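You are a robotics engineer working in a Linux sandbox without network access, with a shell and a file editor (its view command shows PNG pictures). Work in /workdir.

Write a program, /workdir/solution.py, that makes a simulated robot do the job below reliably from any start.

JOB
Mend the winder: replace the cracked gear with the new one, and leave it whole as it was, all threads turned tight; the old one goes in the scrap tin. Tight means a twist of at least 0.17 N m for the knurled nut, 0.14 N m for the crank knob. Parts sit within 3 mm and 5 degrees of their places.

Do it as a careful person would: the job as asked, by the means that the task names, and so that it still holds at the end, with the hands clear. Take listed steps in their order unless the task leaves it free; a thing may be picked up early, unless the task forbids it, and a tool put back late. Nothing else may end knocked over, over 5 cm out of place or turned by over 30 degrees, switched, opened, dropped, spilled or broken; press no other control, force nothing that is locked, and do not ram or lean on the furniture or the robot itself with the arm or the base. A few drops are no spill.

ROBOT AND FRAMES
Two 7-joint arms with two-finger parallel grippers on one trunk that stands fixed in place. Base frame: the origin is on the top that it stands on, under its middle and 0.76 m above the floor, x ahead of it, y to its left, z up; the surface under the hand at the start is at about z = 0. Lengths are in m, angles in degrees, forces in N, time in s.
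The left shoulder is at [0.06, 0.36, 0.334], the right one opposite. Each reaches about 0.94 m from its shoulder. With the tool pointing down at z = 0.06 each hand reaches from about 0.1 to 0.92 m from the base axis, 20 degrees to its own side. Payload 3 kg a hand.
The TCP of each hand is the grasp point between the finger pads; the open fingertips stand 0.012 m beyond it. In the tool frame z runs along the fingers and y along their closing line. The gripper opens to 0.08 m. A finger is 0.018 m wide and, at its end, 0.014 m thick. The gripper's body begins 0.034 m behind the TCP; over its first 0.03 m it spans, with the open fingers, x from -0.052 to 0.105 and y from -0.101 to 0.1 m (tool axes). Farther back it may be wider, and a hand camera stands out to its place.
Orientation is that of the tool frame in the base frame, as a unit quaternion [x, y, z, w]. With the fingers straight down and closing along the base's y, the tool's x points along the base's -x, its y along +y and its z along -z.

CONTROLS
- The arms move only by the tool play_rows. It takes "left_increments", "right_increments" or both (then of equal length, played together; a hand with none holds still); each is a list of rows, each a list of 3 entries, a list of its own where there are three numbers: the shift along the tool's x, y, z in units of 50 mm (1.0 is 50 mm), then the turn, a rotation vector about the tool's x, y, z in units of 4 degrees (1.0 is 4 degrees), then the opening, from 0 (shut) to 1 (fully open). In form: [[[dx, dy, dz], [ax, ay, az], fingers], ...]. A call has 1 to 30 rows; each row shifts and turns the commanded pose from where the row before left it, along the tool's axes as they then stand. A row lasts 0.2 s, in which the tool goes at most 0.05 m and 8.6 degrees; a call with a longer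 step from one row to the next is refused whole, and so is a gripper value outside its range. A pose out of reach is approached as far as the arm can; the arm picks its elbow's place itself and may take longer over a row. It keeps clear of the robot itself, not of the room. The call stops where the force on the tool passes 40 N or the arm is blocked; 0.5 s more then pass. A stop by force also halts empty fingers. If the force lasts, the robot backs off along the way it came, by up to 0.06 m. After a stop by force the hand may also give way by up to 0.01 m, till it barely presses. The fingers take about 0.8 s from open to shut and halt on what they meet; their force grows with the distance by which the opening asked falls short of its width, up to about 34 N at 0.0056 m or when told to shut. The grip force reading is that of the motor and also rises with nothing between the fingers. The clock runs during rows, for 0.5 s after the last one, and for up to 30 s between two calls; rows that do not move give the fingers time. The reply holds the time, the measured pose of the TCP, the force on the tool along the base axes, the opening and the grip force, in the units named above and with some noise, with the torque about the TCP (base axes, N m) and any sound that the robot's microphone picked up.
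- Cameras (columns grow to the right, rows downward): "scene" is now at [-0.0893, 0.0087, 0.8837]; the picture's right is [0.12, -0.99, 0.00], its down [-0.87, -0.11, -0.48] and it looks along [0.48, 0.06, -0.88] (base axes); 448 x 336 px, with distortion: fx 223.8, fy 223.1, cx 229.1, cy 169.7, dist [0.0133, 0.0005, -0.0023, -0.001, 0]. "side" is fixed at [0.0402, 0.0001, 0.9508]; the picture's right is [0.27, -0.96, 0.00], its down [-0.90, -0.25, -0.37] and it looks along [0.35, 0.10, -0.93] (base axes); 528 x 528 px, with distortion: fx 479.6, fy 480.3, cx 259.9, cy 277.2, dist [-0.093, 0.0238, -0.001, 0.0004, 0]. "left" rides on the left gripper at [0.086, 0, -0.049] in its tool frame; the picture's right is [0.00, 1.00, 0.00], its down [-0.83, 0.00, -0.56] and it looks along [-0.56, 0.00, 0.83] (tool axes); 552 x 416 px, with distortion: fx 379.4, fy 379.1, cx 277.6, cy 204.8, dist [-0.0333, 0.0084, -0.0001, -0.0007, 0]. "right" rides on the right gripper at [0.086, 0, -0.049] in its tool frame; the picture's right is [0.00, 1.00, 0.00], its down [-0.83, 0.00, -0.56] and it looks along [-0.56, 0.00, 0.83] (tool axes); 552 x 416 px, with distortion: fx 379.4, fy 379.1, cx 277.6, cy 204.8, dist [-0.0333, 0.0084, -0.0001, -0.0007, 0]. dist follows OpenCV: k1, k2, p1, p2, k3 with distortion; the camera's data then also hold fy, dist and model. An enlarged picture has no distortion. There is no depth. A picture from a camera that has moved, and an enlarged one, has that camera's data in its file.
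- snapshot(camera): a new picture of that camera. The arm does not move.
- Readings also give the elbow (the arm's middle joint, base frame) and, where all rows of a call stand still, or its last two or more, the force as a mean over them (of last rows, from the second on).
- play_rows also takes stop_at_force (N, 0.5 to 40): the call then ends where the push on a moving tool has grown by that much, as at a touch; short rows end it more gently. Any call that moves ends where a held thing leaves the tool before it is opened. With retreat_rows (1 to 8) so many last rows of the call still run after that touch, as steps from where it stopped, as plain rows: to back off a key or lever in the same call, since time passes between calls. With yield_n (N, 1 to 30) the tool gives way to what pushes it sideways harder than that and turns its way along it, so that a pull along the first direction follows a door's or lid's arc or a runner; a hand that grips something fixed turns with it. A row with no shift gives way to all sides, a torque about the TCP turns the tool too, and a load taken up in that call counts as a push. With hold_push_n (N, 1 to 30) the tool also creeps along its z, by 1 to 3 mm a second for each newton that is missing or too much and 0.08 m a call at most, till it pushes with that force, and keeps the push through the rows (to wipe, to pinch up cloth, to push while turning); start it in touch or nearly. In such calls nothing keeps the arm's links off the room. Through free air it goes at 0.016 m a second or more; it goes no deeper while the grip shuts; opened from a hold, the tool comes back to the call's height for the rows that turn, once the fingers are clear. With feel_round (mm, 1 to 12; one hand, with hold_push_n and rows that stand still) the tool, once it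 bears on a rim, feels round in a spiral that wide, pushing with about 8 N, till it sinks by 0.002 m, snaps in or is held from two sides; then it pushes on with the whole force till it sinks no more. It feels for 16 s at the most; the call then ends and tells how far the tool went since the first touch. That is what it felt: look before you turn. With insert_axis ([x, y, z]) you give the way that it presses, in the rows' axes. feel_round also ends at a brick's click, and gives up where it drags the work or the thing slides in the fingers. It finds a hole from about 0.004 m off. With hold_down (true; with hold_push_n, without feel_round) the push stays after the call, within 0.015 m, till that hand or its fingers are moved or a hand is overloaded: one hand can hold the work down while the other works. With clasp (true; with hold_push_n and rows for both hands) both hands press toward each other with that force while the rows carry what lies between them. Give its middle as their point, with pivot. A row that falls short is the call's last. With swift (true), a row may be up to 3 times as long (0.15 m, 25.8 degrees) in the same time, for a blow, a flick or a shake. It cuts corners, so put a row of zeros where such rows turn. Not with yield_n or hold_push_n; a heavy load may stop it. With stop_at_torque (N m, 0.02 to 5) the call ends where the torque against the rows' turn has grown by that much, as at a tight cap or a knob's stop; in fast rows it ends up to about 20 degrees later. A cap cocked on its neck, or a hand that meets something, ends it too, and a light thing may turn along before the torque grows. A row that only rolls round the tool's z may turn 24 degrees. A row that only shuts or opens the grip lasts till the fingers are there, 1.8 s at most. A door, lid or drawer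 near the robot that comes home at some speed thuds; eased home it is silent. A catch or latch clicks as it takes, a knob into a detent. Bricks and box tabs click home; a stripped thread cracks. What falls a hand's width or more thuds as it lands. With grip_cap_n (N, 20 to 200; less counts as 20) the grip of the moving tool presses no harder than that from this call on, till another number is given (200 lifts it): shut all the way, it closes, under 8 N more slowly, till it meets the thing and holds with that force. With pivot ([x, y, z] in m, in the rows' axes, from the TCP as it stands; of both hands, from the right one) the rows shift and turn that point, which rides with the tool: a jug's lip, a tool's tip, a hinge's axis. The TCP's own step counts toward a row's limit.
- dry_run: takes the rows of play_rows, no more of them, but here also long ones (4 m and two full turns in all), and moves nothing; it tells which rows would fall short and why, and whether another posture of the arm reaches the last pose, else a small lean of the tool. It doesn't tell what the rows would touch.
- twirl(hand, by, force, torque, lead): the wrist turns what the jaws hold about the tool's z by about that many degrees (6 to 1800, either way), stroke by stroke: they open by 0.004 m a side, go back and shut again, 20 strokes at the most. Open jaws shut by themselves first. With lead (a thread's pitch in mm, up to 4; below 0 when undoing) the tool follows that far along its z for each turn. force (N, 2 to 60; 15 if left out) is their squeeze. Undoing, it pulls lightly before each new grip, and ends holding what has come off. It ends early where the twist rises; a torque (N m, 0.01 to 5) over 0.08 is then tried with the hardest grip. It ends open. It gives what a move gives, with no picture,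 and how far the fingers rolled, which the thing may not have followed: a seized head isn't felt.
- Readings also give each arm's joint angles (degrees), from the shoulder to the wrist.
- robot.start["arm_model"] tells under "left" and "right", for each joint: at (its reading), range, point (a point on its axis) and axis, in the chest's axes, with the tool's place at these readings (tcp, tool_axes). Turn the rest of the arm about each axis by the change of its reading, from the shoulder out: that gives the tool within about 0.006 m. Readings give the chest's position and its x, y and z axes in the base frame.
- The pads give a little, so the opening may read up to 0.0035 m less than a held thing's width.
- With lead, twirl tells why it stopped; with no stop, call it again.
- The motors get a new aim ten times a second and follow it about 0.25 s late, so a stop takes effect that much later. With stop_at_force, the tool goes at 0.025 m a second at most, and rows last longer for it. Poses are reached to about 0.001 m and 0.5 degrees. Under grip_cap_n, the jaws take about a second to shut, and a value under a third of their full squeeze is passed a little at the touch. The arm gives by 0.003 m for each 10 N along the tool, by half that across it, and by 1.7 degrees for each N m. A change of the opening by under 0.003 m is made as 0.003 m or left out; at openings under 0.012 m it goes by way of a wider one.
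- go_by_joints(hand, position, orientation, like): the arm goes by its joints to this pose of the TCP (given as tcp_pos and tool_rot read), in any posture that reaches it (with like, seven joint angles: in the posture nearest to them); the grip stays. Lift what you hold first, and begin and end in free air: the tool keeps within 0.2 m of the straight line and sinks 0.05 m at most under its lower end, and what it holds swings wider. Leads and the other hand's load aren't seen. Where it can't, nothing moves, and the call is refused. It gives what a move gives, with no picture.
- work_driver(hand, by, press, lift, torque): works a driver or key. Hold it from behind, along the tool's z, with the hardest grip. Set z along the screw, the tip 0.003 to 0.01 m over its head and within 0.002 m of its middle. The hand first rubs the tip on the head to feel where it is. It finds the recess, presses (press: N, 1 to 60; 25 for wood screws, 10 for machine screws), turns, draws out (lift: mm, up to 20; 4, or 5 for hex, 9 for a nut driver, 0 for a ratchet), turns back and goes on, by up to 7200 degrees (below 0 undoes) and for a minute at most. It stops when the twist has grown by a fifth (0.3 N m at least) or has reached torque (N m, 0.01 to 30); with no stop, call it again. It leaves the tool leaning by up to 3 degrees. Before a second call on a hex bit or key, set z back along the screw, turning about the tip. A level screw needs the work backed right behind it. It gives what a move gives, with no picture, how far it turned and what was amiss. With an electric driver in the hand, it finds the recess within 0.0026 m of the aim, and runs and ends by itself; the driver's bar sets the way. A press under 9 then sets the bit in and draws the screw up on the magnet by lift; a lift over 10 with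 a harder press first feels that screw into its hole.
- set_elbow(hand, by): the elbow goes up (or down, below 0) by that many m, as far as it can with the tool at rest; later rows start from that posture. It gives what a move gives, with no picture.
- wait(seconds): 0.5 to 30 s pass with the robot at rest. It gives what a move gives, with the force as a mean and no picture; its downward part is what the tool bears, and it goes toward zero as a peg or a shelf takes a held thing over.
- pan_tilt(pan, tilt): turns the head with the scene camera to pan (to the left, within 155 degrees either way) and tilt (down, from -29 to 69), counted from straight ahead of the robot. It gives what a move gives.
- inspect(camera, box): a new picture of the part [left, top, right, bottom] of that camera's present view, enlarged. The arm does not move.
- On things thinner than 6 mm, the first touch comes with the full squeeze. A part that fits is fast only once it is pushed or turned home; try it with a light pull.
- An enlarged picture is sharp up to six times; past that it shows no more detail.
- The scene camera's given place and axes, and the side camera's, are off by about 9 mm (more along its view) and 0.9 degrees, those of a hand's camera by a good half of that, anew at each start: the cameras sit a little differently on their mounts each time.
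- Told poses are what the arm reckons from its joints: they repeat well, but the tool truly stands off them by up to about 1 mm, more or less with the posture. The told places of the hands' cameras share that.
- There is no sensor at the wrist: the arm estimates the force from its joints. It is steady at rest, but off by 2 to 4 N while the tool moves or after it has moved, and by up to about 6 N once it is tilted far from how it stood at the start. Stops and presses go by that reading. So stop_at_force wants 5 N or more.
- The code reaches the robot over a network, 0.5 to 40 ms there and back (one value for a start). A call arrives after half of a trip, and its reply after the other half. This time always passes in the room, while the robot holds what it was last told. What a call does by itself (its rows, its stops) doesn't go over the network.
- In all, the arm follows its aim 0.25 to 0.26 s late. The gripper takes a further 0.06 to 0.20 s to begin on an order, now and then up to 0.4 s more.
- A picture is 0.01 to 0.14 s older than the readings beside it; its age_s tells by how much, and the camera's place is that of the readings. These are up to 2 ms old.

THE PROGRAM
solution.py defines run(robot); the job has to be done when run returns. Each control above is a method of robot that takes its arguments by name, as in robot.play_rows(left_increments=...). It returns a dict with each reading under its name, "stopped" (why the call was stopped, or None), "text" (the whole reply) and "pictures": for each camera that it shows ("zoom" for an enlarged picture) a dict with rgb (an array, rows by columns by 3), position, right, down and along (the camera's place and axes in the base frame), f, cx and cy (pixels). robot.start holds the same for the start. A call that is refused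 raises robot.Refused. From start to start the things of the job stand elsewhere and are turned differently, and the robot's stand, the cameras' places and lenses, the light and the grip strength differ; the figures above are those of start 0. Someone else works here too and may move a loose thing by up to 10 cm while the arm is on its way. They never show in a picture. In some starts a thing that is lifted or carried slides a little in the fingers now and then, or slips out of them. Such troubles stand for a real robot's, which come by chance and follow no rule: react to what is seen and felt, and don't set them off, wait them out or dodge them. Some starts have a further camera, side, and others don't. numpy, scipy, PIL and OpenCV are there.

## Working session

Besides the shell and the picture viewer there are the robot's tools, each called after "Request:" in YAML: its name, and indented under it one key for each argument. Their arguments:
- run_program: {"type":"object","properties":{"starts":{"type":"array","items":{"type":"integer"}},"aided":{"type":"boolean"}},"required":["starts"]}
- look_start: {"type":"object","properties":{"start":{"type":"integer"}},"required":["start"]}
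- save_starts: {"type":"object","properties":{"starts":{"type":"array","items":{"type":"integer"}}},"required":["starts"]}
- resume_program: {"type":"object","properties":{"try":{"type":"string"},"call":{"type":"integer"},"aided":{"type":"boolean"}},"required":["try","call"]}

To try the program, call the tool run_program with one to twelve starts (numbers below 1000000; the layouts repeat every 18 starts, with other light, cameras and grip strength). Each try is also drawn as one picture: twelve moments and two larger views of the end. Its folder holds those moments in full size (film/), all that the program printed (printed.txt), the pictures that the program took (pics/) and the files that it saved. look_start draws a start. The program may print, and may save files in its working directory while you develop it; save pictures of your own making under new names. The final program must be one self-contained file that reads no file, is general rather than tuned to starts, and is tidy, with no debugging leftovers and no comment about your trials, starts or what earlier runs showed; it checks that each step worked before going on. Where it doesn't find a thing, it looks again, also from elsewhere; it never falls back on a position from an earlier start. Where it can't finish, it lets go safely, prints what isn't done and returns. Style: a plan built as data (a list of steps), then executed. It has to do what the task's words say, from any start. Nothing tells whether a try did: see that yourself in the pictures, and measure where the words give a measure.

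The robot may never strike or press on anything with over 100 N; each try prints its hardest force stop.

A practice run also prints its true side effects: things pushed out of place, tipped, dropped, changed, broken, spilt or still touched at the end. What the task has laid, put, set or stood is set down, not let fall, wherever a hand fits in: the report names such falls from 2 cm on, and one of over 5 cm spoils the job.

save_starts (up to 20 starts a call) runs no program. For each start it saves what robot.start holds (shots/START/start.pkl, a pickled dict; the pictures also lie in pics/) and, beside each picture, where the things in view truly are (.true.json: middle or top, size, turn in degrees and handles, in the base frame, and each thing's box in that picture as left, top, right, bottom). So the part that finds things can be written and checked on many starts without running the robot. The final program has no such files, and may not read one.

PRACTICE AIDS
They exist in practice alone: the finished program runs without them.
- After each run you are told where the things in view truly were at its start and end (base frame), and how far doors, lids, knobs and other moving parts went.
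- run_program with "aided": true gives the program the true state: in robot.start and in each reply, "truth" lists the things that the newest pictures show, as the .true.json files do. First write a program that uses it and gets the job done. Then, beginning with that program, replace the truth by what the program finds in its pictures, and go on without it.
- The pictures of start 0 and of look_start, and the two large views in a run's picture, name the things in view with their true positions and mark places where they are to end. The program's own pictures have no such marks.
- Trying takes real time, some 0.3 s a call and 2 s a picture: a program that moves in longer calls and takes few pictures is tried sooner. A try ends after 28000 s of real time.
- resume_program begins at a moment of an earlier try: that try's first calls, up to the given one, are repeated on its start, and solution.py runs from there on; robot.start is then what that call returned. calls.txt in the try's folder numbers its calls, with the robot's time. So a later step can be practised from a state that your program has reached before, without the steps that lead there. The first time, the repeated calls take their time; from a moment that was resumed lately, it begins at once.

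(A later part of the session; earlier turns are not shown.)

```bash
cd /workdir; cat src/60_hand.py
```

```text
# ---------------------------------------------------------------- moving and seeing

HOVER = 0.06        # the hand looks at a part from this far above its grasp
SLACK = 0.011       # and comes at it this much wider than the part
PROMISING = 0.15    # the merit of a rough pose that is worth a closer look
GLIMPSED = 0.3      # the support with which the winder as a whole counts as seen
RECOGNISED = 0.42   # that for a single thing where it is expected
MADE_OUT = 0.56     # that for a part that may lie in any way
CERTAIN = 0.75      # and that which leaves no room for a look-alike
EASY_POSTURE = [65, 35, 0, 100, 0, 50, 50]
HAND_POINTS = np.vstack([cloud(HAND), *(points for low, high in (solid.rings for solid in HAND)
                                        for points in np.linspace(low[0][::4], high[0][::4], 10))])
WRIST_POINTS = 0.11 * np.array([point for point in lattice(*[np.linspace(-1, 1, 31)] * 2, [0]) if point @ point < 1])


def hand_points(opening):
    return np.vstack([HAND_POINTS, cloud(fingers(opening))])


def room_taken(stance, body):
    """Where some points of the hand are at a stance, with the wrist's underside, which bulges toward the shoulder."""
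    wrist = wrist_at(stance)
    toward = (SHOULDER - wrist[:2]) / from_shoulder(wrist)
    return np.vstack([moved(tool_at(stance), body), WRIST_POINTS + wrist + np.r_[0.06 * toward, -0.065]])


class Scout:
    """The right hand as it moves over the bench and looks about, with whatever it holds."""

    def __init__(self, robot, bench):
        self.robot, self.bench, self.arm = robot, bench, Arm(robot, "right")
        self.camera = View(robot.start["pictures"]["right"])
        self.mount = inverse(self.arm.tool) @ self.camera.pose
        self.held = self.in_hand = self.width = None
        self.sag = 0.0      # how much lower than noted the held part may hang

    def body(self, opening):
        """Points on the hand and on what it holds, in the tool's frame."""
        points = hand_points(opening)
        return np.vstack([points, moved(self.in_hand, cloud(self.held.shape))]) if self.held else points

    def route(self, goal, *then, opening=0.05):
        """The corners of a low, clear way to a stance, or to as near above it as is safe.

        None if the arm cannot follow it, and go on from there to the further stances.
        """
        bench, start, width = self.bench, self.arm.stance, self.held and self.width
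        relief, body = bench.relief(0.012, 0.03, self.held), self.body(width or 0.08)

        def lifted(corners):
            way = []
            for leg in zip(corners, corners[1:]):
                path = [leg[0], *between(*leg, 0.01, 6)]
                height = self.sag + max(relief.depth(room_taken(at_height(each, 0), body)) for each in path)
                way += [at_height(corner, max(corner[2], height)) for corner in leg]
            return way

        depth = bench.relief(0.004, 0.022, self.held).depth(room_taken(goal, self.body(width or opening)))
        end = raised(goal, max(depth + 0.008 + self.sag, 0))
        low, outward = min(start[2], goal[2]), [0.1, 0, 0, 0, 0]
        bends = [[np.r_[x[0], y[1], low, turn[3:]]] for x, y, turn in product((start, goal), repeat=3)
                 if x is y or self.held][1:-1]
        out, back = at_height(start, low) + outward, at_height(goal, low) + outward
        for choices in ([[], *bends], [[out], [back], [(out + back) / 2], [out, back]]):
            ways = [lifted([start, *corners, goal]) for corners in choices]
            for way in sorted(ways, key=lambda way: max(corner[2] for corner in way) + 0.002 * len(way)):
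                if self.arm.reaches(*way, end, *then):
                    return [*way, end]
        return None

    def travel(self, *goals, opening=None):
        """Go to the first of some stances that there is a way to."""
        opening = opening or self.arm.opening
        corners = next(filter(None, (self.route(goal, opening=opening) for goal in goals)), None)
        if corners is None:
            raise OutOfReach("the arm finds no way")
        pace = LADEN if self.held else BRISK
        self.arm.move(corners[0], pace)
        self.arm.opening = opening
        for corner in corners[1:]:
            if not np.allclose(corner, self.arm.stance):
                self.arm.move(corner, pace)
        self.arm.rest().play()

    def is_twisted(self):
        """Work close to the trunk can wind the shoulder round, or flip the wrist."""
        return (np.abs(self.arm.reading("joint angles") - EASY_POSTURE)[:6:2] > [65, 70, 90]).any()

    def untwist(self):
        """Bring the arm back into its easy posture, high over the winder."""
        arm, over = self.arm, np.r_[self.bench.base.pose[:2, 3] + [0.02, -0.15], 0.36]
        try:
            self.travel(*[np.r_[over + [ahead, 0, 0], yaw, 0] for ahead in (0, 0.1) for yaw in (60, arm.stance[3])])
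        except OutOfReach:
            with suppress(OutOfReach):
                arm.move(at_height(arm.stance, over[2]), LADEN).play()
        for yaw in (60, 150, -20) if arm.height > 0.24 else ():
            with suppress(self.robot.Refused):
                arm.go_like(np.r_[over, yaw, 0], [*EASY_POSTURE[:6], EASY_POSTURE[6] - yaw])
                return

    def descend(self, stance, slow, force, beyond=0.0):
        """Go straight down to a stance or beyond, creeping from slow above it; tells how far above a touch came."""
        arm = self.arm
        arm.move(at_height(stance, arm.stance[2]))
        arm.move(at_height(stance, min(arm.stance[2], stance[2] + slow)), GENTLE).move(raised(stance, -beyond), CREEP)
        arm.play(stop_at_force=force)
        return arm.height - stance[2]

    def photograph(self, points=None, margin=0.0):
        """A picture of all that the camera sees, or enlarged on some points and a margin round them."""
        tool, size = self.arm.tool, np.array(self.camera.rgb.shape[1::-1])
        middle, half = size / 2, size / 2
        if points is not None:
            corners = (points[::5, None] + lattice([-margin, margin], [-margin, margin], [0])).reshape(-1, 3)
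            pixels = np.clip(self.camera.pixels(corners, tool @ self.mount), 0, size)
            half = size * np.clip((np.ptp(pixels, axis=0) / size).max(), 1 / 6, 1) / 2
            middle = np.clip(middle_of(pixels), half, size - half)
        box = [int(each) for each in np.r_[middle - half, middle + half]]
        picture = self.robot.inspect(camera="right", box=box)["pictures"]["zoom"]
        return View(picture, tool, self.mount, fingers(self.arm.reading("opening") + MM))

    def register(self, view, origin, reaches, *without):
        """Measure where the winder stands by now, and from afar how it is turned; tells whether it was seen."""
        bench, fits = self.bench, []
        freedom = np.array([0.02, 0.02, 0.0001, 0.02, 0.02, 0.5 if max(reaches) > 0.012 else 0.02])
        firm = [thing for thing in bench.mounted() if thing not in without]
        view.others, whole = bench.scene(*firm), bench.assembly(origin, firm)
        for pose, reach in product([origin], reaches):
            while reach > 0.012:
                pose, reach = capture(view, whole, pose, reach, np.linspace(-200, 200, 13) * reach), reach / 5
            fits.append(refine([view], whole, capture(view, whole, pose, reach), freedom))
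        pose, support = best_of(fits, 1)[0]
        if support >= GLIMPSED:
            bench.shift_winder(pose @ inverse(origin))
        return support >= GLIMPSED

    def examine(self, thing, reach=0.006):
        """Measure a thing's pose afresh, and the winder's if it sits on that; tells whether it is there."""
        bench, shape = self.bench, thing.shape
        view = self.photograph(moved(thing.pose, cloud(shape)), max(0.012, 0.03 - radius_of(shape)))
        if thing.mounted and self.register(view, thing.pose, [reach], thing):
            reach = 0.003
        view.others = bench.scene(thing)
        if thing.upset:
            pose, freedom = capture(view, shape, thing.pose, 0.003), freedom_of(shape, 0.0005, 0.0005, 1)
        elif thing.mounted and thing.thread:
            pose = capture(view, shape, bench.seat_of(thing) @ frame(z=0.005), 0.006, ways=[UP])
            freedom = freedom_of(shape, 0.0003, 0.01)
        else:
            turns = turns_within(shape, min(thing.period / 2, 0.6 / radius_of(shape)), 1.5 * MM)
            pose = capture(view, shape, thing.pose, reach, turns)
            freedom = freedom_of(shape, upright=0.0003 if thing.mounted or thing.soft else 0.00005, lean=thing.wobble)
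        pose, support = refine([view], shape, pose, freedom, (3, 2, *SPANS) if thing.soft else SPANS)
        if support < RECOGNISED:
            return False
        thing.tints = [*thing.tints[-60:], *view.tints_of(shape, pose)]
        if not (thing.mounted or thing.upset):
            pose[2, 3] = thing.pose[2, 3]
        thing.pose = pose if thing.upset or thing.wobble > 1 else frame(*place_of(pose), yaw_of(pose))
        return True

    def hover_over(self, thing, *yaws):
        """Go to where the camera sees a loose thing well, at the first of some yaws that is in reach."""
        points, height = moved(thing.pose, cloud(thing.shape)), radius_of(thing.shape) * (1.7 if thing.upset else 1.2)
        over = np.r_[middle_of(points)[:2], points[:, 2].max() + max(HOVER, height)]
        self.travel(*[np.r_[over, wrist_yaw(yaw), tilt] for tilt in (0, 20) for yaw in yaws], opening=0.08)

    def make_out(self, part):
        """Fit a part that may lie in any way near its pose to views from three sides; tells whether it is there."""
        bench, points, views = self.bench, moved(part.pose, cloud(part.shape)), []
        reach = max(0.02, 0.6 * radius_of(part.shape))
        for yaw in sorted((0, 105, 210), key=lambda yaw: abs(yaw - self.arm.stance[3])):
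            with suppress(OutOfReach):
                self.hover_over(part, yaw, yaw + 30, yaw - 30)
                views.append(self.photograph(points, reach + 0.005))
                views[-1].others = bench.scene(part)
        if not views:
            return False
        found = best_of(scan(views, part, (frame(*middle_of(points)), (reach, reach, 0.012)), bench.ground(part)), 4)
        poses = [part.pose, *(pose for pose, _ in found)]
        if bench.off_seat(part)[0] < 0.015:
            poses.append(bench.seat_of(part))
        pose, support = polish(views, part, poses)
        twin = overturned(part.shape, pose)
        if GLIMPSED < support < CERTAIN and not (part.two_faced or bench.is_sunk(part, twin)):
            pose, support = best_of([(pose, support), polish(views, part, [twin])], 1)[0]
        if support < MADE_OUT or all(view.belies(part, pose) for view in views):
            return False
        mistaken = part.two_faced and pose[:3, 2] @ part.pose[:3, 2] < 0
        part.pose = overturned(part.shape, pose) if mistaken else pose
        bench.settle_on_bearer(part)
        return True

    def look_closely(self, thing, yaw=0):
        """Measure a loose thing's pose from above it; tells whether it is there."""
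        if thing.upset:
            return self.make_out(thing)
        with suppress(OutOfReach):
            self.hover_over(thing, yaw, yaw + 60, yaw - 60, yaw + 180)
            return self.examine(thing, 0.012)
        return False

    def expect(self, thing, seen):
        if not seen:
            thing.missing = True
            raise Trouble(f"the {thing.name} is not to be seen where it should be")

    def sightings(self, thing, last):
        """Rough poses of a thing, each with a yaw to look from: below its last pose, then all over the bench."""
        bench, ground, nearest = self.bench, self.bench.ground(thing), -self.bench.mat_half[1]
        if last is not None:
            points, nearest = moved(last, cloud(thing.shape)), moved(inverse(bench.mat), place_of(last))[1]
            yield frame(z=min((ground(points) - points[:, 2]).max(), 0)) @ last, 0
        area = bench.mat @ frame(x=-0.04), np.r_[bench.mat_half + [0.06, 0.1], 0]
        for yaw, ahead in ((90, 0.05), (0, 0.0), (180, 0.0)):
            for along in sorted(np.linspace(-0.7, 0.7, 4) * bench.mat_half[1], key=lambda each: abs(each - nearest)):
                with suppress(OutOfReach):
                    self.travel(np.r_[moved(bench.mat, (0.02, along - ahead, 0.23)), yaw + bench.yaw, 20], opening=0.08)
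                    view = self.photograph()
                    view.others = bench.scene(thing)
                    found = [(pose, merit) for pose, merit in scan([view], thing, area, ground)
                             if merit > PROMISING and not view.belies(thing, pose)
                             and within([bench.backdrop()], moved(pose, cloud(thing.shape))).mean() < 0.3]
                    yield from ((pose, yaw) for pose, _ in best_of(found, 2))

    def search(self, thing):
        """Find a thing that is missing."""
        bench = self.bench
        if thing.mounted:
            self.travel(np.r_[moved(bench.base.pose, (0, 0, 0.3)), bench.yaw, 0], opening=0.08)
            thing.missing = not self.register(self.photograph(), bench.base.pose, (0.01, 0.04, 0.1))
            if thing.missing:
                raise Trouble("the winder is nowhere to be seen")
            if not thing.hold:
                return
        last, upset = thing.pose, thing.pose is not None and thing.hold is not None
        thing.mounted, thing.upset, thing.missing = False, upset, True
        for pose, yaw in self.sightings(thing, last):
            thing.pose = pose
            if self.look_closely(thing, yaw):
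                thing.missing = False
                return
            thing.pose = last
        raise Trouble(f"the {thing.name} is nowhere to be seen")


# ---------------------------------------------------------------- handling

PADS = lattice(np.linspace(-9, 9, 7), np.arange(-40, 40.1, 0.25), np.linspace(-8, 12, 6)) * MM
SLIDE_FREEDOM = np.array([0.003, 0.0003, 0.005, 1, 5, 5])
SAG = 0.03          # a part can slide this far without leaving the fingers
TOPPLING = 15       # a part that is let go leaning tends to fall further, as if it leant this much more


def span_of(part, tool):
    """The width of a part between the pads, and how far its middle lies off theirs."""
    across = PADS[within([(part.shape, part.pose)], moved(tool, PADS)), 1]
    low, high = across.min(initial=0), across.max(initial=0)
    return high - low, (low + high) / 2


def skew_of(in_hand):
    """The turn by which flat jaws bring a part's axis square to their closing line, or along it."""
    axis = in_hand[:3, 2]
    goal = axis * ([0, 1, 0] if abs(axis[1]) > 0.7 else [1, 0, 1])
    return np.degrees(np.cross(axis, goal) / np.linalg.norm(goal))


def squared(in_hand):
    pinch = frame(z=PINCH)
    return turned(pinch, skew_of(in_hand)) @ inverse(pinch) @ in_hand


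def righting(in_hand):
    """The hand's tilt that brings a held part most nearly upright, and the lean that is left.
< truncated lines 279-359 >
...part, *without) for margin in (0.003, 0.001)]
        for relief, stance in product(reliefs, grasps(part, part.spot[2] + bench.yaw)):
            width = span_of(part, tool_at(stance))[0]
            body = room_taken(stance, hand_points(width + SLACK))
            rise = max(relief.depth(body) + 0.0005, 0)
            stance, posture = raised(stance, rise), tuple(stance[3:])
            if width > hold.widest * MM or rise > (0.0035 if part.upset else 0.0006) or posture in unreached:
                continue
            if span_of(part, tool_at(raised(stance, 0.002)))[0] > 0.006 and not brushes(part, body + UP * rise):
                if self.route(raised(stance, HOVER), stance):
                    return stance
                unreached.append(posture)
        return None

    def approach(self, part):
        """Look at a part and bring the open fingers round it."""
        stance = self.stance_round(part)
        for _ in range(3):
            if stance is None:
                break
            self.travel(raised(stance, HOVER), opening=span_of(part, tool_at(stance))[0] + SLACK)
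            before, pinch = stance, moved(inverse(part.pose), stance[:3])
            self.expect(part, self.examine(part))
            stance = np.r_[moved(part.pose, pinch), stance[3:]] if part.upset else self.stance_round(part)
            if stance is not None and np.abs(stance - before)[3:].max() < 8:
                self.width = span_of(part, tool_at(stance))[0]
                if part.upset:
                    part.misses += (stance,)
                if self.descend(stance, 0.004, 8) > (0.007 if part.upset else 0.0015):
                    raise Trouble(f"the fingers met something on their way to the {part.name}")
                return stance
        raise OutOfReach(f"the hand cannot get at the {part.name}")

    def pinches(self):
        return -0.0035 < self.arm.reading("opening") - self.width < 0.002

    def holds_on(self):
        """Whether the part is still in the fingers; if their opening has changed, it may hang anyhow."""
        if not self.pinches():
            self.width, self.sag = self.arm.reading("opening"), SAG
        return self.width > 0.005

    def view_of_held(self, part, guess):
        return self.photograph(moved(self.arm.tool @ guess, cloud(part.shape)), 0.008)

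    def gauge(self, view, part, guess):
        """The pose of a part between the fingers, in the tool's frame, and its support."""
        pinch = frame(z=PINCH)
        shape = [Placed(part.shape, inverse(pinch) @ guess)]
        pose = capture(view, shape, view.tool @ pinch, 0.006, ways=view.tool[:3, [0, 2]].T)
        spin = 0.001 if is_round(part.shape) else 1
        pose, support = refine([view], shape, pose, SLIDE_FREEDOM * [1, 1, 1, 1, 1, spin])
        return inverse(view.tool) @ pose @ inverse(pinch) @ guess, support

    def take_hold(self, part):
        """Note how a part sits in the shut fingers."""
        tool = self.arm.tool
        if part.upset and abs(self.arm.reading("opening") - self.width) < 0.006:
            self.width = self.arm.reading("opening")
        if not self.pinches():
            raise Trouble(f"the fingers did not shut on the {part.name}")
        in_hand = squared(frame(y=-span_of(part, tool)[1]) @ inverse(tool) @ part.pose)
        seen, support = self.gauge(self.view_of_held(part, in_hand), part, in_hand)
        self.as_seen = seen if support >= RECOGNISED else in_hand
        self.held, self.in_hand = part, in_hand @ frame(yaw=yaw_of(inverse(in_hand) @ self.as_seen))

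    def has_slid(self):
        """Look whether the held part has slid in the fingers, and note how it sits by now."""
        part = self.held
        if not self.holds_on():
            raise Trouble(f"the {part.name} has slipped out of the fingers")
        view = self.view_of_held(part, self.as_seen)
        seen, support = self.gauge(view, part, self.as_seen)
        self.sag = 0.0 if support >= RECOGNISED else SAG
        if self.sag:
            return True
        shift, turn = map(np.linalg.norm, change_between(self.as_seen, seen))
        if support_of([view], part.shape, view.tool @ self.as_seen) > support - 0.05 or (shift < 0.0008 and turn < 1):
            return False
        self.in_hand, self.as_seen = self.in_hand @ inverse(self.as_seen) @ seen, seen
        return True

    def lift(self):
        """Draw the held part straight up, clear of what it sat on; if it sticks, leave it."""
        arm, part, start = self.arm, self.held, self.arm.stance
        if arm.move(raised(start, part.entry * MM + 0.003), GENTLE).play(stop_at_force=15):
            arm.move(start, CREEP).play(stop_at_force=25)
            self.let_go(arm.tool @ self.in_hand)
            part.missing = True
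            raise Trouble(f"the {part.name} did not come up freely")
        part.mounted, part.misses = False, ()

    def pick(self, part):
        self.approach(part)
        self.arm.grip(0).play(free=False, grip_cap_n=FULL_GRIP)
        self.take_hold(part)

    def stance_for(self, goal):
        return stance_of(goal @ inverse(self.in_hand))

    def facing(self, goal, yaw, period):
        """The goal, turned by whole periods so that the hand's yaw comes nearest to the one given."""
        return goal @ frame(yaw=period * round(wrapped(yaw - self.stance_for(goal)[3]) / period))

    def lower(self, stance, slow):
        """Let the held part down until it bears; tells how far above a stance that is."""
        gap = self.descend(stance, slow, 6, 0.004)
        if not self.pinches():
            raise Trouble(f"the {self.held.name} has slipped")
        return gap

    def rub(self, reach):
        """Press the held part lightly on what it has met, and circle and rock it so that it finds its way in."""
        arm = self.arm
        middle, rock = raised(arm.stance, -0.0012), min(np.degrees(reach / radius_of(self.held.shape)) + 0.4, 4)
        for share in np.linspace(0, 1, 28):
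            offset = polar(reach * min(0.4 + share, 1), 900 * share)
            arm.move(middle + np.r_[offset, 0, rock * np.sin(np.radians(1440 * share)), 0])
        arm.move(middle).play(free=False)

    def fit_on(self, goal, play):
        """Work the held part down on its bearer, to within play of a goal; returns the pose that it went to."""
        part = self.held
        turns = [side * angle for angle in np.arange(6, part.doubt + 1, 6) for side in (1, -1)]
        for turn, reach in [(0, 0.001), (0, 0.0016), *((turn, 0.0012) for turn in turns), (0, 0.0022)]:
            trial = goal @ frame(yaw=turn)
            gap = self.lower(self.stance_for(trial), part.entry * MM + 0.002)
            if gap > play:
                self.rub(reach)
                gap = self.lower(self.stance_for(trial), part.entry * MM + 0.002)
            if gap <= play:
                part.mounted = True
                return trial @ frame(z=max(gap, 0))
            self.arm.move(raised(self.arm.stance, 0.002)).play()
        raise Trouble(f"the {part.name} does not go down on the {part.bearer}")

    def give_up(self, pose):
        """Note that the held part is no longer in hand, but at a pose."""
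        self.held.pose, self.held, self.sag = pose, None, 0.0

    def let_go(self, pose):
        self.give_up(pose)
        self.arm.grip(self.width + SLACK).move(raised(self.arm.stance, HOVER)).rest().play()

    def stance_to_set(self, place, yaw):
        """The stance in which the held part comes down on a place, as upright as the hand can set it."""
        stance = np.r_[0, 0, 0, yaw, righting(self.in_hand)[0]]
        tool = tool_at(stance)
        stance[:3] = place - np.r_[(tool @ self.in_hand)[:2, 3], moved(tool, self.body(self.width))[:, 2].min()]
        return stance

    def openings(self, yaw, choosy):
        """Places with room for the hand and its part, each with the part as it would lie there.

        If choosy, a part that will not stand yet gets room to fall over, and to be taken in the best way.
        """
        bench, over, offered = self.bench, self.stance_to_set(np.zeros(3), yaw), []
        lying, body = settled(self.held, tool_at(over) @ self.in_hand), self.body(self.width + SLACK)
        close, wide = (bench.relief(margin, -0.02, lying) for margin in (0.004, 0.015))
        places, choosy = bench.places_for(self.held), choosy and lying.upset
        shunned = bench.shunned if lying.upset else [*bench.shunned, (SWEEP, bench.base.pose)]
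        for stance in [over, *grasps(lying, yaw)[:1]] if choosy else [over]:
            spans = from_shoulder(places + wrist_at(stance))
            places = places[(spans > CRAMPED) & (spans < STRETCHED)]
        for place in places:
            known = any(np.linalg.norm(place - each) < 0.02 for each in offered)
            if known or close.depth(room_taken(over + np.r_[place, 0, 0], body)) > 0:
                continue
            points = moved(lying.pose, cloud(lying.shape)) + place
            tight = choosy and (wide.depth(points) > 0 or not bench.on_mat(points, 0.015).all())
            if not (tight or within(shunned, points, 0.008).any()):
                offered.append(place)
                yield place, replace(lying, pose=frame(*place) @ lying.pose)

    def free_spot(self):
        """The place on the mat, nearest to the held part's spot, to leave it and take it again; and the hand's yaw."""
        yaws = np.clip(wrist_yaw(self.held.spot[2] + self.bench.yaw + np.array([0, 180, 90, -90])), *YAWS)
        for choosy, yaw in product((True, False), yaws):
            for place, left in islice(self.openings(yaw, choosy), 8):
                stance = self.stance_to_set(place, yaw)
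                again = self.stance_round(left) if self.route(stance, stance) else None
                if again is not None and not (choosy and is_futile(left, again)):
                    return place, yaw
        raise OutOfReach(f"there is no room for the {self.held.name}")

    def set_down(self, place, yaw):
        """Carry the held part to a place on the mat or in the tin, and leave it there."""
        part = self.held
        self.travel(self.stance_to_set(place, yaw))
        self.has_slid()
        stance, doubt = self.stance_to_set(place, yaw), 0.008 + self.sag
        if self.lower(stance, doubt) > doubt and self.lower(stance, doubt) > doubt:
            raise Trouble(f"something is in the way where the {part.name} should go")
        pose = tool_at(stance) @ self.in_hand
        part.upset = part.upset or self.sag > 0 or lean_of(pose) > UPRIGHT
        self.let_go(pose if part.upset else frame(*place, yaw_of(pose)))
        if part.upset:
            self.expect(part, self.make_out(part))
            self.bench.settle_on_mat(part)
        else:
            self.expect(part, self.examine(part))

    def park(self):
        """Leave the held part on the mat; a place where that fails is not tried again."""
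        place, yaw = self.free_spot()
        try:
            self.set_down(place, yaw)
        except Trouble:
            if self.held and self.pinches():
                self.bench.shunned.append(([Solid((0, 22), (50, 22))], frame(*place)))
            raise

    def way_out(self, part):
        """A free shift along the ground into the open, if possible to where a part can be taken."""
        bench, points = self.bench, moved(part.pose, cloud(part.shape))
        close, wide = (bench.relief(margin, -0.02, part) for margin in (0, 0.025))

        def crowding(relief, shift):
            return np.mean(relief.under(points + shift) > points[:, 2] + 0.002)

        def astray(points):
            return np.mean(~bench.on_mat(points)) + 10 * max(from_shoulder(points).max() - STRETCHED, 0)

        shifts = [np.r_[polar(reach, angle), 0] for reach in (0.02, 0.04) for angle in range(0, 360, 30)]
        shifts.sort(key=lambda shift: (max(crowding(close, shift * share) for share in (0, 0.3, 0.6, 1)),
                                       crowding(wide, shift) + astray(points + shift)))
        return next((shift for shift in shifts[:10]
                     if self.stance_round(replace(part, pose=frame(*shift) @ part.pose)) is not None), shifts[0])

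    def drag(self, part):
        """Draw a part that is hemmed in toward the open, with the shut fingertips pressed on its top."""
        arm, relief, shift = self.arm, self.bench.relief(0.002, -0.02, part), self.way_out(part)
        points = moved(part.pose, np.array([(0, 0, part.hold.height), *part.hold.others]) * MM)
        for tilt, lead, point, yaw in product((0, -20), (0, 0.008), points, wrist_yaw(np.arange(0, 360, 15))):
            over = point[:2] + shift[:2] / np.linalg.norm(shift) * lead
            start = np.r_[over, top_of(part, point) + FINGERTIP, yaw, tilt]
            path = [start + np.r_[shift * share, 0, 0] for share in (0, 0.5, 1)]
            clear = all(relief.depth(room_taken(each, hand_points(0))) < -0.002 for each in path)
            if clear and YAWS[0] < yaw < YAWS[1] and self.route(start, *path, opening=0.002):
                self.travel(start, opening=0.002)
                self.descend(start, 0.006, 6, 0.006)
                pressed = raised(arm.stance, -0.0025)
                end = pressed + path[-1] - start
                arm.move(pressed, CREEP).move(end, 0.003).move(raised(end, 0.02), GENTLE).play(stop_at_force=25)
                arm.move(raised(arm.stance, HOVER)).play()
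                part.pose, part.misses = frame(*shift) @ part.pose, ()
                self.expect(part, self.make_out(part))
                return
        raise OutOfReach(f"the hand cannot reach the top of the {part.name}")

    def make_room(self, part):
        """Move a loose part that keeps the hand from another out of the way; failing that, drag the other out."""
        for other in self.bench.loose():
            if other is part or np.linalg.norm(place_of(other.pose) - place_of(part.pose)) > 0.2:
                continue
            stance = self.stance_round(part, other)
            if stance is not None and self.stance_round(other) is not None:
                self.bench.shunned.append((HAND + fingers(0.06), tool_at(stance)))
                self.shift(other)
                return
        self.drag(part)

    def shift(self, part):
        """Pick a loose part up and park it afresh."""
        self.pick(part)
        self.lift()
        self.park()

    def stand_up(self, part):
        """Get a loose part to stand upright on the mat, where it can be taken by its proper hold."""
        if len(part.misses) > 2:
            self.drag(part)
        for _ in range(8):
            free = self.stance_round(part) is not None
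            if not part.upset:
                part.upset = not free
                if free:
                    return
            elif free:
                self.shift(part)
            else:
                self.make_room(part)
        raise Trouble(f"the {part.name} does not stand up")
```

View /workdir/runs/047_start7/film.png

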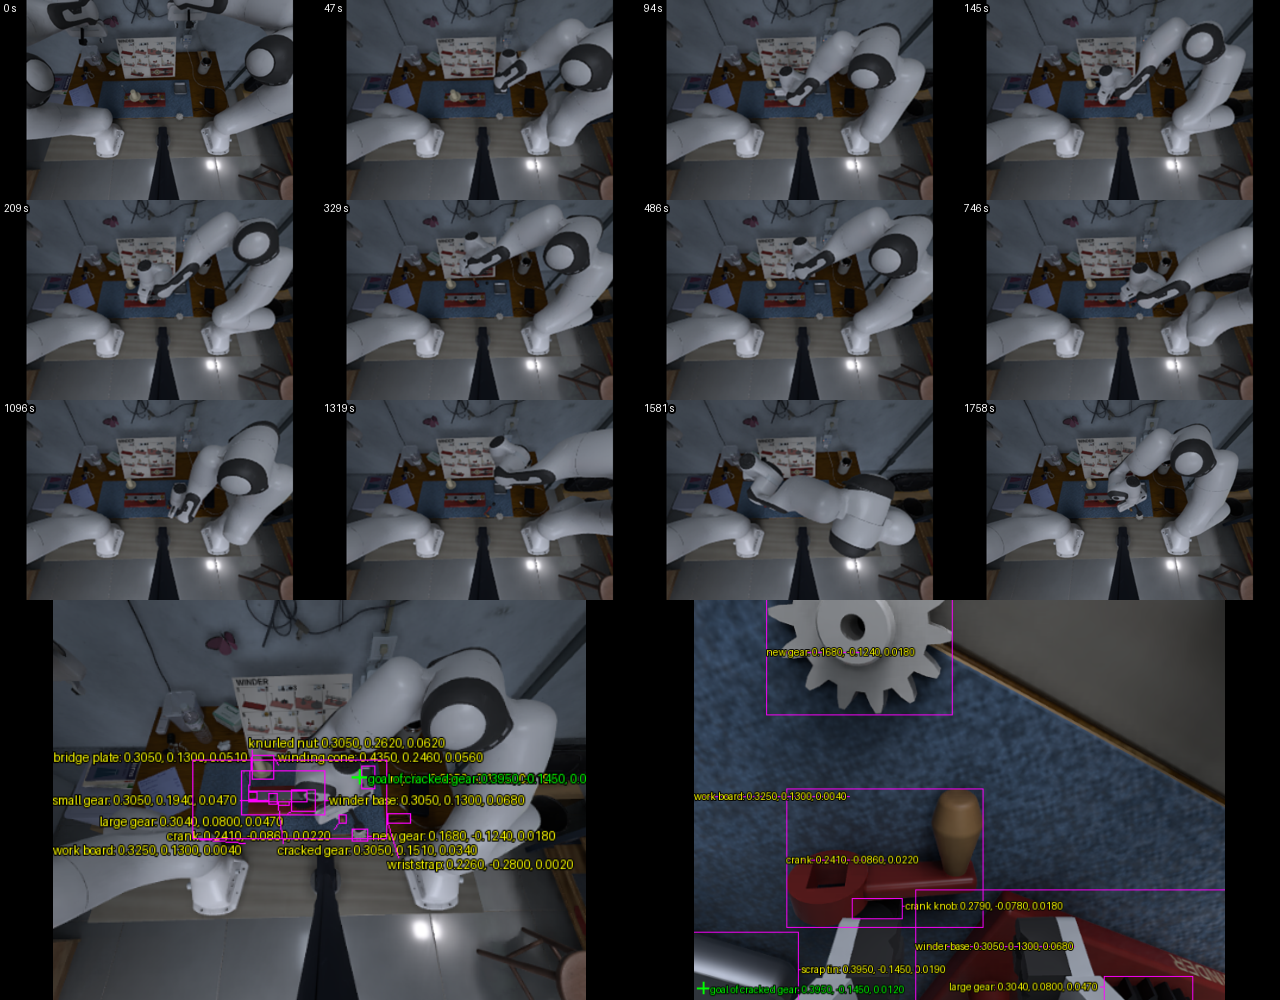

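```bash
cd /workdir; cat dev/lg.sh dev/cs.sh; grep -n "met something\|on purpose\|no room\|fell short\|nowhere" runs/047_start7/log.txt | cut -c1-200
```

```text
#!/bin/bash
# lg.sh run from-pattern [to-pattern] : compact log
sed -n "/$2/,/${3:-NEVERMATCH}/p" /workdir/runs/$1/log.txt | grep -v " dry: " | grep -v "TXT \['stopped in row [0-9]* (right hand): the force on the tool changed" | sed -E "s/^\[ *[0-9]+ +([0-9]+) (c[0-9]+)\] */\1 \2 /; s/\{'stop_at_force': ([0-9]+)\}/sf\1/; s/\{'grip_cap_n': ([0-9]+)\}/cap\1/; s/ +/ /g; s/\[ /[/g; s/ \]/]/g; s/ [0-9.]+s$//; s/ l0\.0//g" | cut -c1-${W:-200}
#!/bin/bash
# cs.sh run [from-line] [count]: story of a recovery
W=400 /workdir/dev/lg.sh $1 "DROPPED" | grep "_out[0-9]_\|PRINT\|WAY\|sf25\|cap200\|DROPPED\|UNTWIST\|REFUSED\| sf6 \|_hand_" | sed -E "s/^[0-9]+ //; s/ e \[[^]]*\] F \[([^]]*)\] Mz [-0-9.]+ op ([0-9.]+).*/ op \2/; s/ mid \[[^]]*\]//; s/(\[\([0-9]+, [0-9.]+\))[^]]*\]/\1]/; s/ shift \[[^]]*\] turn \[[^]]*\]//; s/ \[[-0-9.]+, [-0-9.]+\]$//; s/play [0-9]+ //; s/\.[0-9]([] ])/\1/g" | cut -c1-150 | tail -n +${2:-1} | head -${3:-30}
101:[ 385  227 c124] PRINT put on crank: dropped on purpose
149:[ 681  382 c192] PRINT off again crank: dropped on purpose
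260:[1169  633 c350] PRINT off again crank: the fingers met something on their way to the crank
274:[1266  694 c369] PRINT off again crank: the fingers met something on their way to the crank
288:[1365  757 c388] PRINT off again crank: the fingers met something on their way to the crank
346:[1721  998 c495] PRINT on again crank: the fingers met something on their way to the crank
358:[1748 1030 c511] PRINT on again crank: the fingers met something on their way to the crank
366:[1771 1052 c522] PRINT on again crank: the fingers met something on their way to the crank
374:[1791 1074 c533] PRINT on again crank: the fingers met something on their way to the crank
382:[1812 1096 c544] PRINT on again crank: the fingers met something on their way to the crank
393:[1841 1125 c560] PRINT on again crank: dropped on purpose
681:[2034 1217 c857] PRINT on again crank: the crank is nowhere to be seen
958:[2711 1678 c1170] PRINT on again crank: the arm fell short
1625:[2851 1682 c1833] PRINT on again crank: there is no room for the crank
2292:[3007 1708 c2496] PRINT on again crank: there is no room for the crank
```

```bash
cd /workdir; sed -n '240,292p' runs/047_start7/log.txt | grep -v " dry: " | cut -c1-260
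```

```text
[1085  581 c332]   play 27  at [241.4 -60.7  63.7 180.  -27.9] e [-0.2  0.4  0.3 -0.2  0.1] F [ 2.4  1.8 -1. ] Mz 0.2 op 0.0188 44.9 J [ -14.   22.   60.  153.    2.   36. -135.]
[1086  581 c333] 049_hand_crank sup 0.25 shift [-2.36  0.91 -4.71] turn [ 1.13  0.98 -0.78] TRUE [0.263, -0.086, 0.057] y107.0 t61 [0.032, 0.082]
[1086  581 c333] SLID crank
[1095  586 c334]   TXT ['stopped in row 19 (right hand): the force on the tool changed by as much as was asked; the commanded pose now ']
[1095  586 c334]   play 19 {'stop_at_force': 6} at [242.  -60.8  30.4 180.  -27.8] e [ 0.4  0.3  0.9 -0.2  0.2] F [1.1 0.7 0.8] Mz 0.28 op 0.0188 45.1 J [  -7.   28.   50.  152.   -5.   31. -132.]
[1098  588 c335]   play 5  at [241.8 -61.2  90.1 180.  -28. ] e [-0.2 -0.4 -0.3 -0.  -0.3] F [ 1.8  1.  -1.7] Mz 0.1 op 0.03 0.0 J [ -23.   17.   70.  153.    7.   40. -138.]
[1100  590 c337]   play 8  at [257.6 -90.5 154.3 209.9  -0. ] e [ 0.7  0.4  0.2 -0.1 -0. ] F [ 0.8  0.7 -2.1] Mz 0.19 op 0.0801 0.0 J [ -82.   26.  127.  166.  -36.   36. -131.]
[1103  594 c340]   play 16  at [256.8 -91.  153.9 105.2  -0.1] e [-0.1 -0.1 -0.2  0.2 -0.1] F [ 0.5  1.2 -1.7] Mz 0.13 op 0.0801 0.1 J [-91.  22. 138. 167. -27.  33. -33.]
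[1107  597 c343]   play 16  at [256.9 -91.  153.8   0.3   0.3] e [-0.  -0.1 -0.3  0.3  0.3] F [ 1.   0.8 -1.2] Mz -0.03 op 0.0801 0.0 J [-91.  22. 138. 167. -27.  33.  72.]
[1147  597 c344] 050_out2_crank OK [(88, 0.7), (88, 0.7), (88, 0.7), (119, 0.23), (60, 0.19), (72, 0.07)] [ 295.8 -102.3   23.8] y-88.2 l88.1 mid [267.04 -82.19  23.72] U TRUE [0.266, -0.086, 0.022] y105.0 t88 [0.0, 0.043] 49.2s
[1163  597 c345] ROUND crank [247.1 -60.7  17.6  15.1 -12. ] w20.5 left 26 15.6s
[1163  597 c346] ROUND crank [247.1 -60.7  17.6  15.1 -12. ] w20.5 left 26 0.3s
[1164  629 c348]   play 6  at [247.2 -61.3  77.6  15.2 -11.9] e [ 0.  -0.6 -0.   0.1  0.1] F [1.2 1.6 0.2] Mz -0.06 op 0.0314 0.1 J [-89.  -4. 139. 164. -56.   5.  92.]
[1165  629 c349] 051_crank OK sup [0.95] [ 296.3 -102.4   23.4] y-88.1 l88.3 d [ 0.5  0.2 -0.4] y-1.0 l0.3 base d [0. 0. 0.] y-0.0 TRUE [0.266, -0.086, 0.022] y105.0 t88 [0.0, 0.043] 0.9s
[1169  633 c350]   TXT ['stopped in row 13 (right hand): the force on the tool changed by as much as was asked; the commanded pose now ']
[1169  633 c350]   play 15 {'stop_at_force': 8} at [247.6 -61.3  32.2  15.1 -11.9] e [ 0.2 -0.4 14.3  0.1  0.1] F [0.7 0.3 0.5] Mz 0.15 op 0.0311 0.2 J [-80. -22. 133. 161. -54. -10.  96.]
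[1169  633 c350] PRINT off again crank: the fingers met something on their way to the crank
[1173  636 c351]   play 13 {'stop_at_force': 15} at [247.5 -61.2  92.1  15.1 -11.9] e [-0.1  0.1 -0.1  0.   0. ] F [ 0.6  1.9 -2.4] Mz -0.07 op 0.0392 0.0 J [-81.   0. 132. 165. -54.   9.  88.]
[1175  640 c353]   play 14  at [324.2 -18.8 359.8  60.1   0.1] e [-0.6  0.9 -0.2  0.1  0.1] F [ 1.1  1.9 -3. ] Mz 0.23 op 0.0392 0.0 J [-69.  36. 130. 135. -28.  72.  16.]
[1179  645 c354] UNTWIST [-81.   0. 132. 165. -54.   9.  88.] -> [ 48. -22.   4. 136.   2.  65.  -9.] [324.6 -20.  360.2  60.   -0.1]
[1181  648 c356]   play 12  at [266.5 -82.1 148.3 105.1   0.1] e [-0.9  0.2  0.3  0.1  0.1] F [ 1.   0.7 -0.8] Mz 0.07 op 0.0798 0.1 J [ 54. -14.  -1. 166.  -0.  29. -51.]
[1184  652 c359]   play 16  at [267.7 -82.2 147.9  -0.2  -0. ] e [ 0.3  0.1 -0.1 -0.2 -0. ] F [ 1.6  0.6 -1. ] Mz 0.15 op 0.0798 0.0 J [ 38. -14.  17. 166.   9.  29.  47.]
[1189  658 c362]   play 30  at [267.2 -82.6 147.9 210.1  -0.3] e [-0.2 -0.3 -0.1  0.1 -0.3] F [ 0.9  1.1 -0.2] Mz 0.19 op 0.0798 0.1 J [  69.  -15.  -18.  165.   -9.   29. -150.]
[1242  658 c363] 052_out2_crank OK [(87, 0.72), (87, 0.72), (87, 0.72), (62, 0.23), (87, 0.15), (65, 0.12)] [ 295.7 -102.5   23.9] y-89.2 l87.9 mid [266.81 -82.45  23.85] U TRUE [0.266, -0.086, 0.022] y105.0 t88 [0.0, 0.043] 63.1s
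[1259  658 c364] ROUND crank [246.8 -61.1  17.8 195.2  24. ] w20.0 left 36 17.4s
[1260  658 c365] ROUND crank [246.8 -61.1  17.8 195.2  24. ] w20.0 left 36 0.3s
[1261  691 c367]   play 6  at [246.4 -60.8  78.1 195.2  24.2] e [-0.5  0.2  0.4 -0.   0.2] F [1.9 0.  0. ] Mz 0.08 op 0.0314 0.0 J [  47.    4.    7.  160. -101.   15.  -43.]
[1262  691 c368] 053_crank OK sup [0.96] [ 295.8 -102.7   23.3] y-90.9 l87.9 d [ 0.6  0.1 -0.1] y-0.6 l0.1 base d [0. 0. 0.] y-0.0 TRUE [0.266, -0.086, 0.022] y105.0 t88 [0.0, 0.043] 0.8s
[1266  694 c369]   TXT ['stopped in row 13 (right hand): the force on the tool changed by as much as was asked; the commanded pose now ']
[1266  694 c369]   play 15 {'stop_at_force': 8} at [246.8 -61.1  31.8 195.   24.2] e [-0.2  0.  14.1 -0.2  0.2] F [1.1 0.6 2. ] Mz 0.03 op 0.0314 0.0 J [  46.   14.    8.  155. -115.   19.  -28.]
[1266  694 c369] PRINT off again crank: the fingers met something on their way to the crank
[1271  697 c370]   play 13 {'stop_at_force': 15} at [247.5 -61.1  91.8 195.   24.1] e [ 0.7 -0.  -0.  -0.  -0.1] F [ 0.4  1.1 -1.8] Mz 0.06 op 0.0395 0.0 J [ 46.   0.   7. 162. -95.  15. -50.]
[1275  702 c372]   play 21  at [326.3 -20.3 359.9  60.    0.1] e [ 1.4 -0.6 -0.1  0.   0.1] F [-0.6  0.5 -2.5] Mz 0.11 op 0.0395 0.2 J [ 46. -22.   6. 136.   2.  66. -10.]
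[1275  703 c373] UNTWIST [ 46.   0.   7. 162. -95.  15. -50.] -> [ 46. -22.   6. 136.   3.  66. -10.] [325.2 -20.3 359.8  60.1   0.1]
[1278  706 c375]   play 12  at [267.3 -82.  148.5 105.    0.1] e [ 0.4  0.6  0.5 -0.   0.1] F [1.1 0.5 0. ] Mz 0.1 op 0.0795 0.0 J [ 54. -14.  -1. 166.  -1.  28. -51.]
[1281  710 c378]   play 16  at [267.2 -82.3 147.7  -0.2  -0.2] e [ 0.3  0.2 -0.3 -0.2 -0.2] F [ 1.4  0.4 -0.9] Mz 0.05 op 0.0795 0.0 J [ 38. -14.  18. 166.   8.  29.  48.]
[1286  716 c381]   play 30  at [266.8 -82.2 147.9 210.    0.1] e [-0.1  0.4 -0.1  0.   0.1] F [ 1.   2.  -1.1] Mz -0.13 op 0.0795 0.1 J [  69.  -15.  -18.  166.  -10.   28. -150.]
[1335  716 c382] 054_out2_crank OK [(88, 0.74), (88, 0.74), (88, 0.73), (70, 0.23), (63, 0.16), (72, 0.09)] [ 295.8 -102.6   23.7] y-90.0 l88.0 mid [266.94 -82.52  23.89] U TRUE [0.266, -0.086, 0.022] y105.0 t88 [0.0, 0.043] 59.5s
[1354  716 c383] ROUND crank [247.  -61.1  18.2  15.2  12. ] w20.5 left 50 19.4s
[1355  716 c384] ROUND crank [247.  -61.1  18.2  15.2  12. ] w20.5 left 50 0.5s
[1360  753 c386]   play 29  at [247.7 -61.2  78.2  15.1  12. ] e [ 0.7 -0.1 -0.1 -0.1  0. ] F [2.  1.  0.9] Mz 0.26 op 0.0316 0.0 J [ 51.   4.   5. 158.  16.  28.  26.]
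[1361  753 c387] 055_crank OK sup [0.98] [ 296.1 -102.4   23.5] y-90.2 l88.1 d [ 0.1 -0.1 -0.4] y-0.3 l0.2 base d [0. 0. 0.] y-0.0 TRUE [0.266, -0.086, 0.022] y105.0 t88 [0.0, 0.043] 1.0s
[1365  757 c388]   TXT ['stopped in row 12 (right hand): the force on the tool changed by as much as was asked; the commanded pose now ']
[1365  757 c388]   play 15 {'stop_at_force': 8} at [248.2 -61.2  34.   15.1  12. ] e [ 1.  -0.2 15.6 -0.1  0. ] F [2.6 1.2 0.6] Mz 0.04 op 0.0319 0.2 J [ 56.  13.   2. 156.  22.  21.  22.]
[1365  757 c388] PRINT off again crank: the fingers met something on their way to the crank
[1370  760 c389]   play 13 {'stop_at_force': 15} at [247.5 -61.2  93.7  15.1  12. ] e [-0.7  0.  -0.3  0.   0. ] F [-0.2  1.9 -2.8] Mz 0.02 op 0.0398 0.0 J [ 56.   1.   1. 158.  16.  31.  27.]
[1371  762 c391]   play 5  at [266.7 -82.  148.5   0.1  -0.3] e [-0.5  0.3  0.3  0.1 -0.3] F [ 0.3  1.  -0.8] Mz 0.01 op 0.0798 0.0 J [ 50. -14.   4. 166.   1.  28.  52.]
[1374  765 c394]   play 16  at [266.7 -82.  148.8 105.2  -0.1] e [-0.6  0.4  0.6  0.2 -0.1] F [ 1.6  1.2 -1.1] Mz 0.18 op 0.0798 0.0 J [ 66. -15. -15. 166.  -8.  29. -47.]
[1377  769 c397]   play 16  at [266.7 -82.5 148.  209.9   0.1] e [-0.5 -0.1 -0.2 -0.1  0.1] F [2.6 1.7 0. ] Mz 0.04 op 0.0798 0.0 J [  82.  -16.  -33.  165.  -18.   30. -144.]
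```

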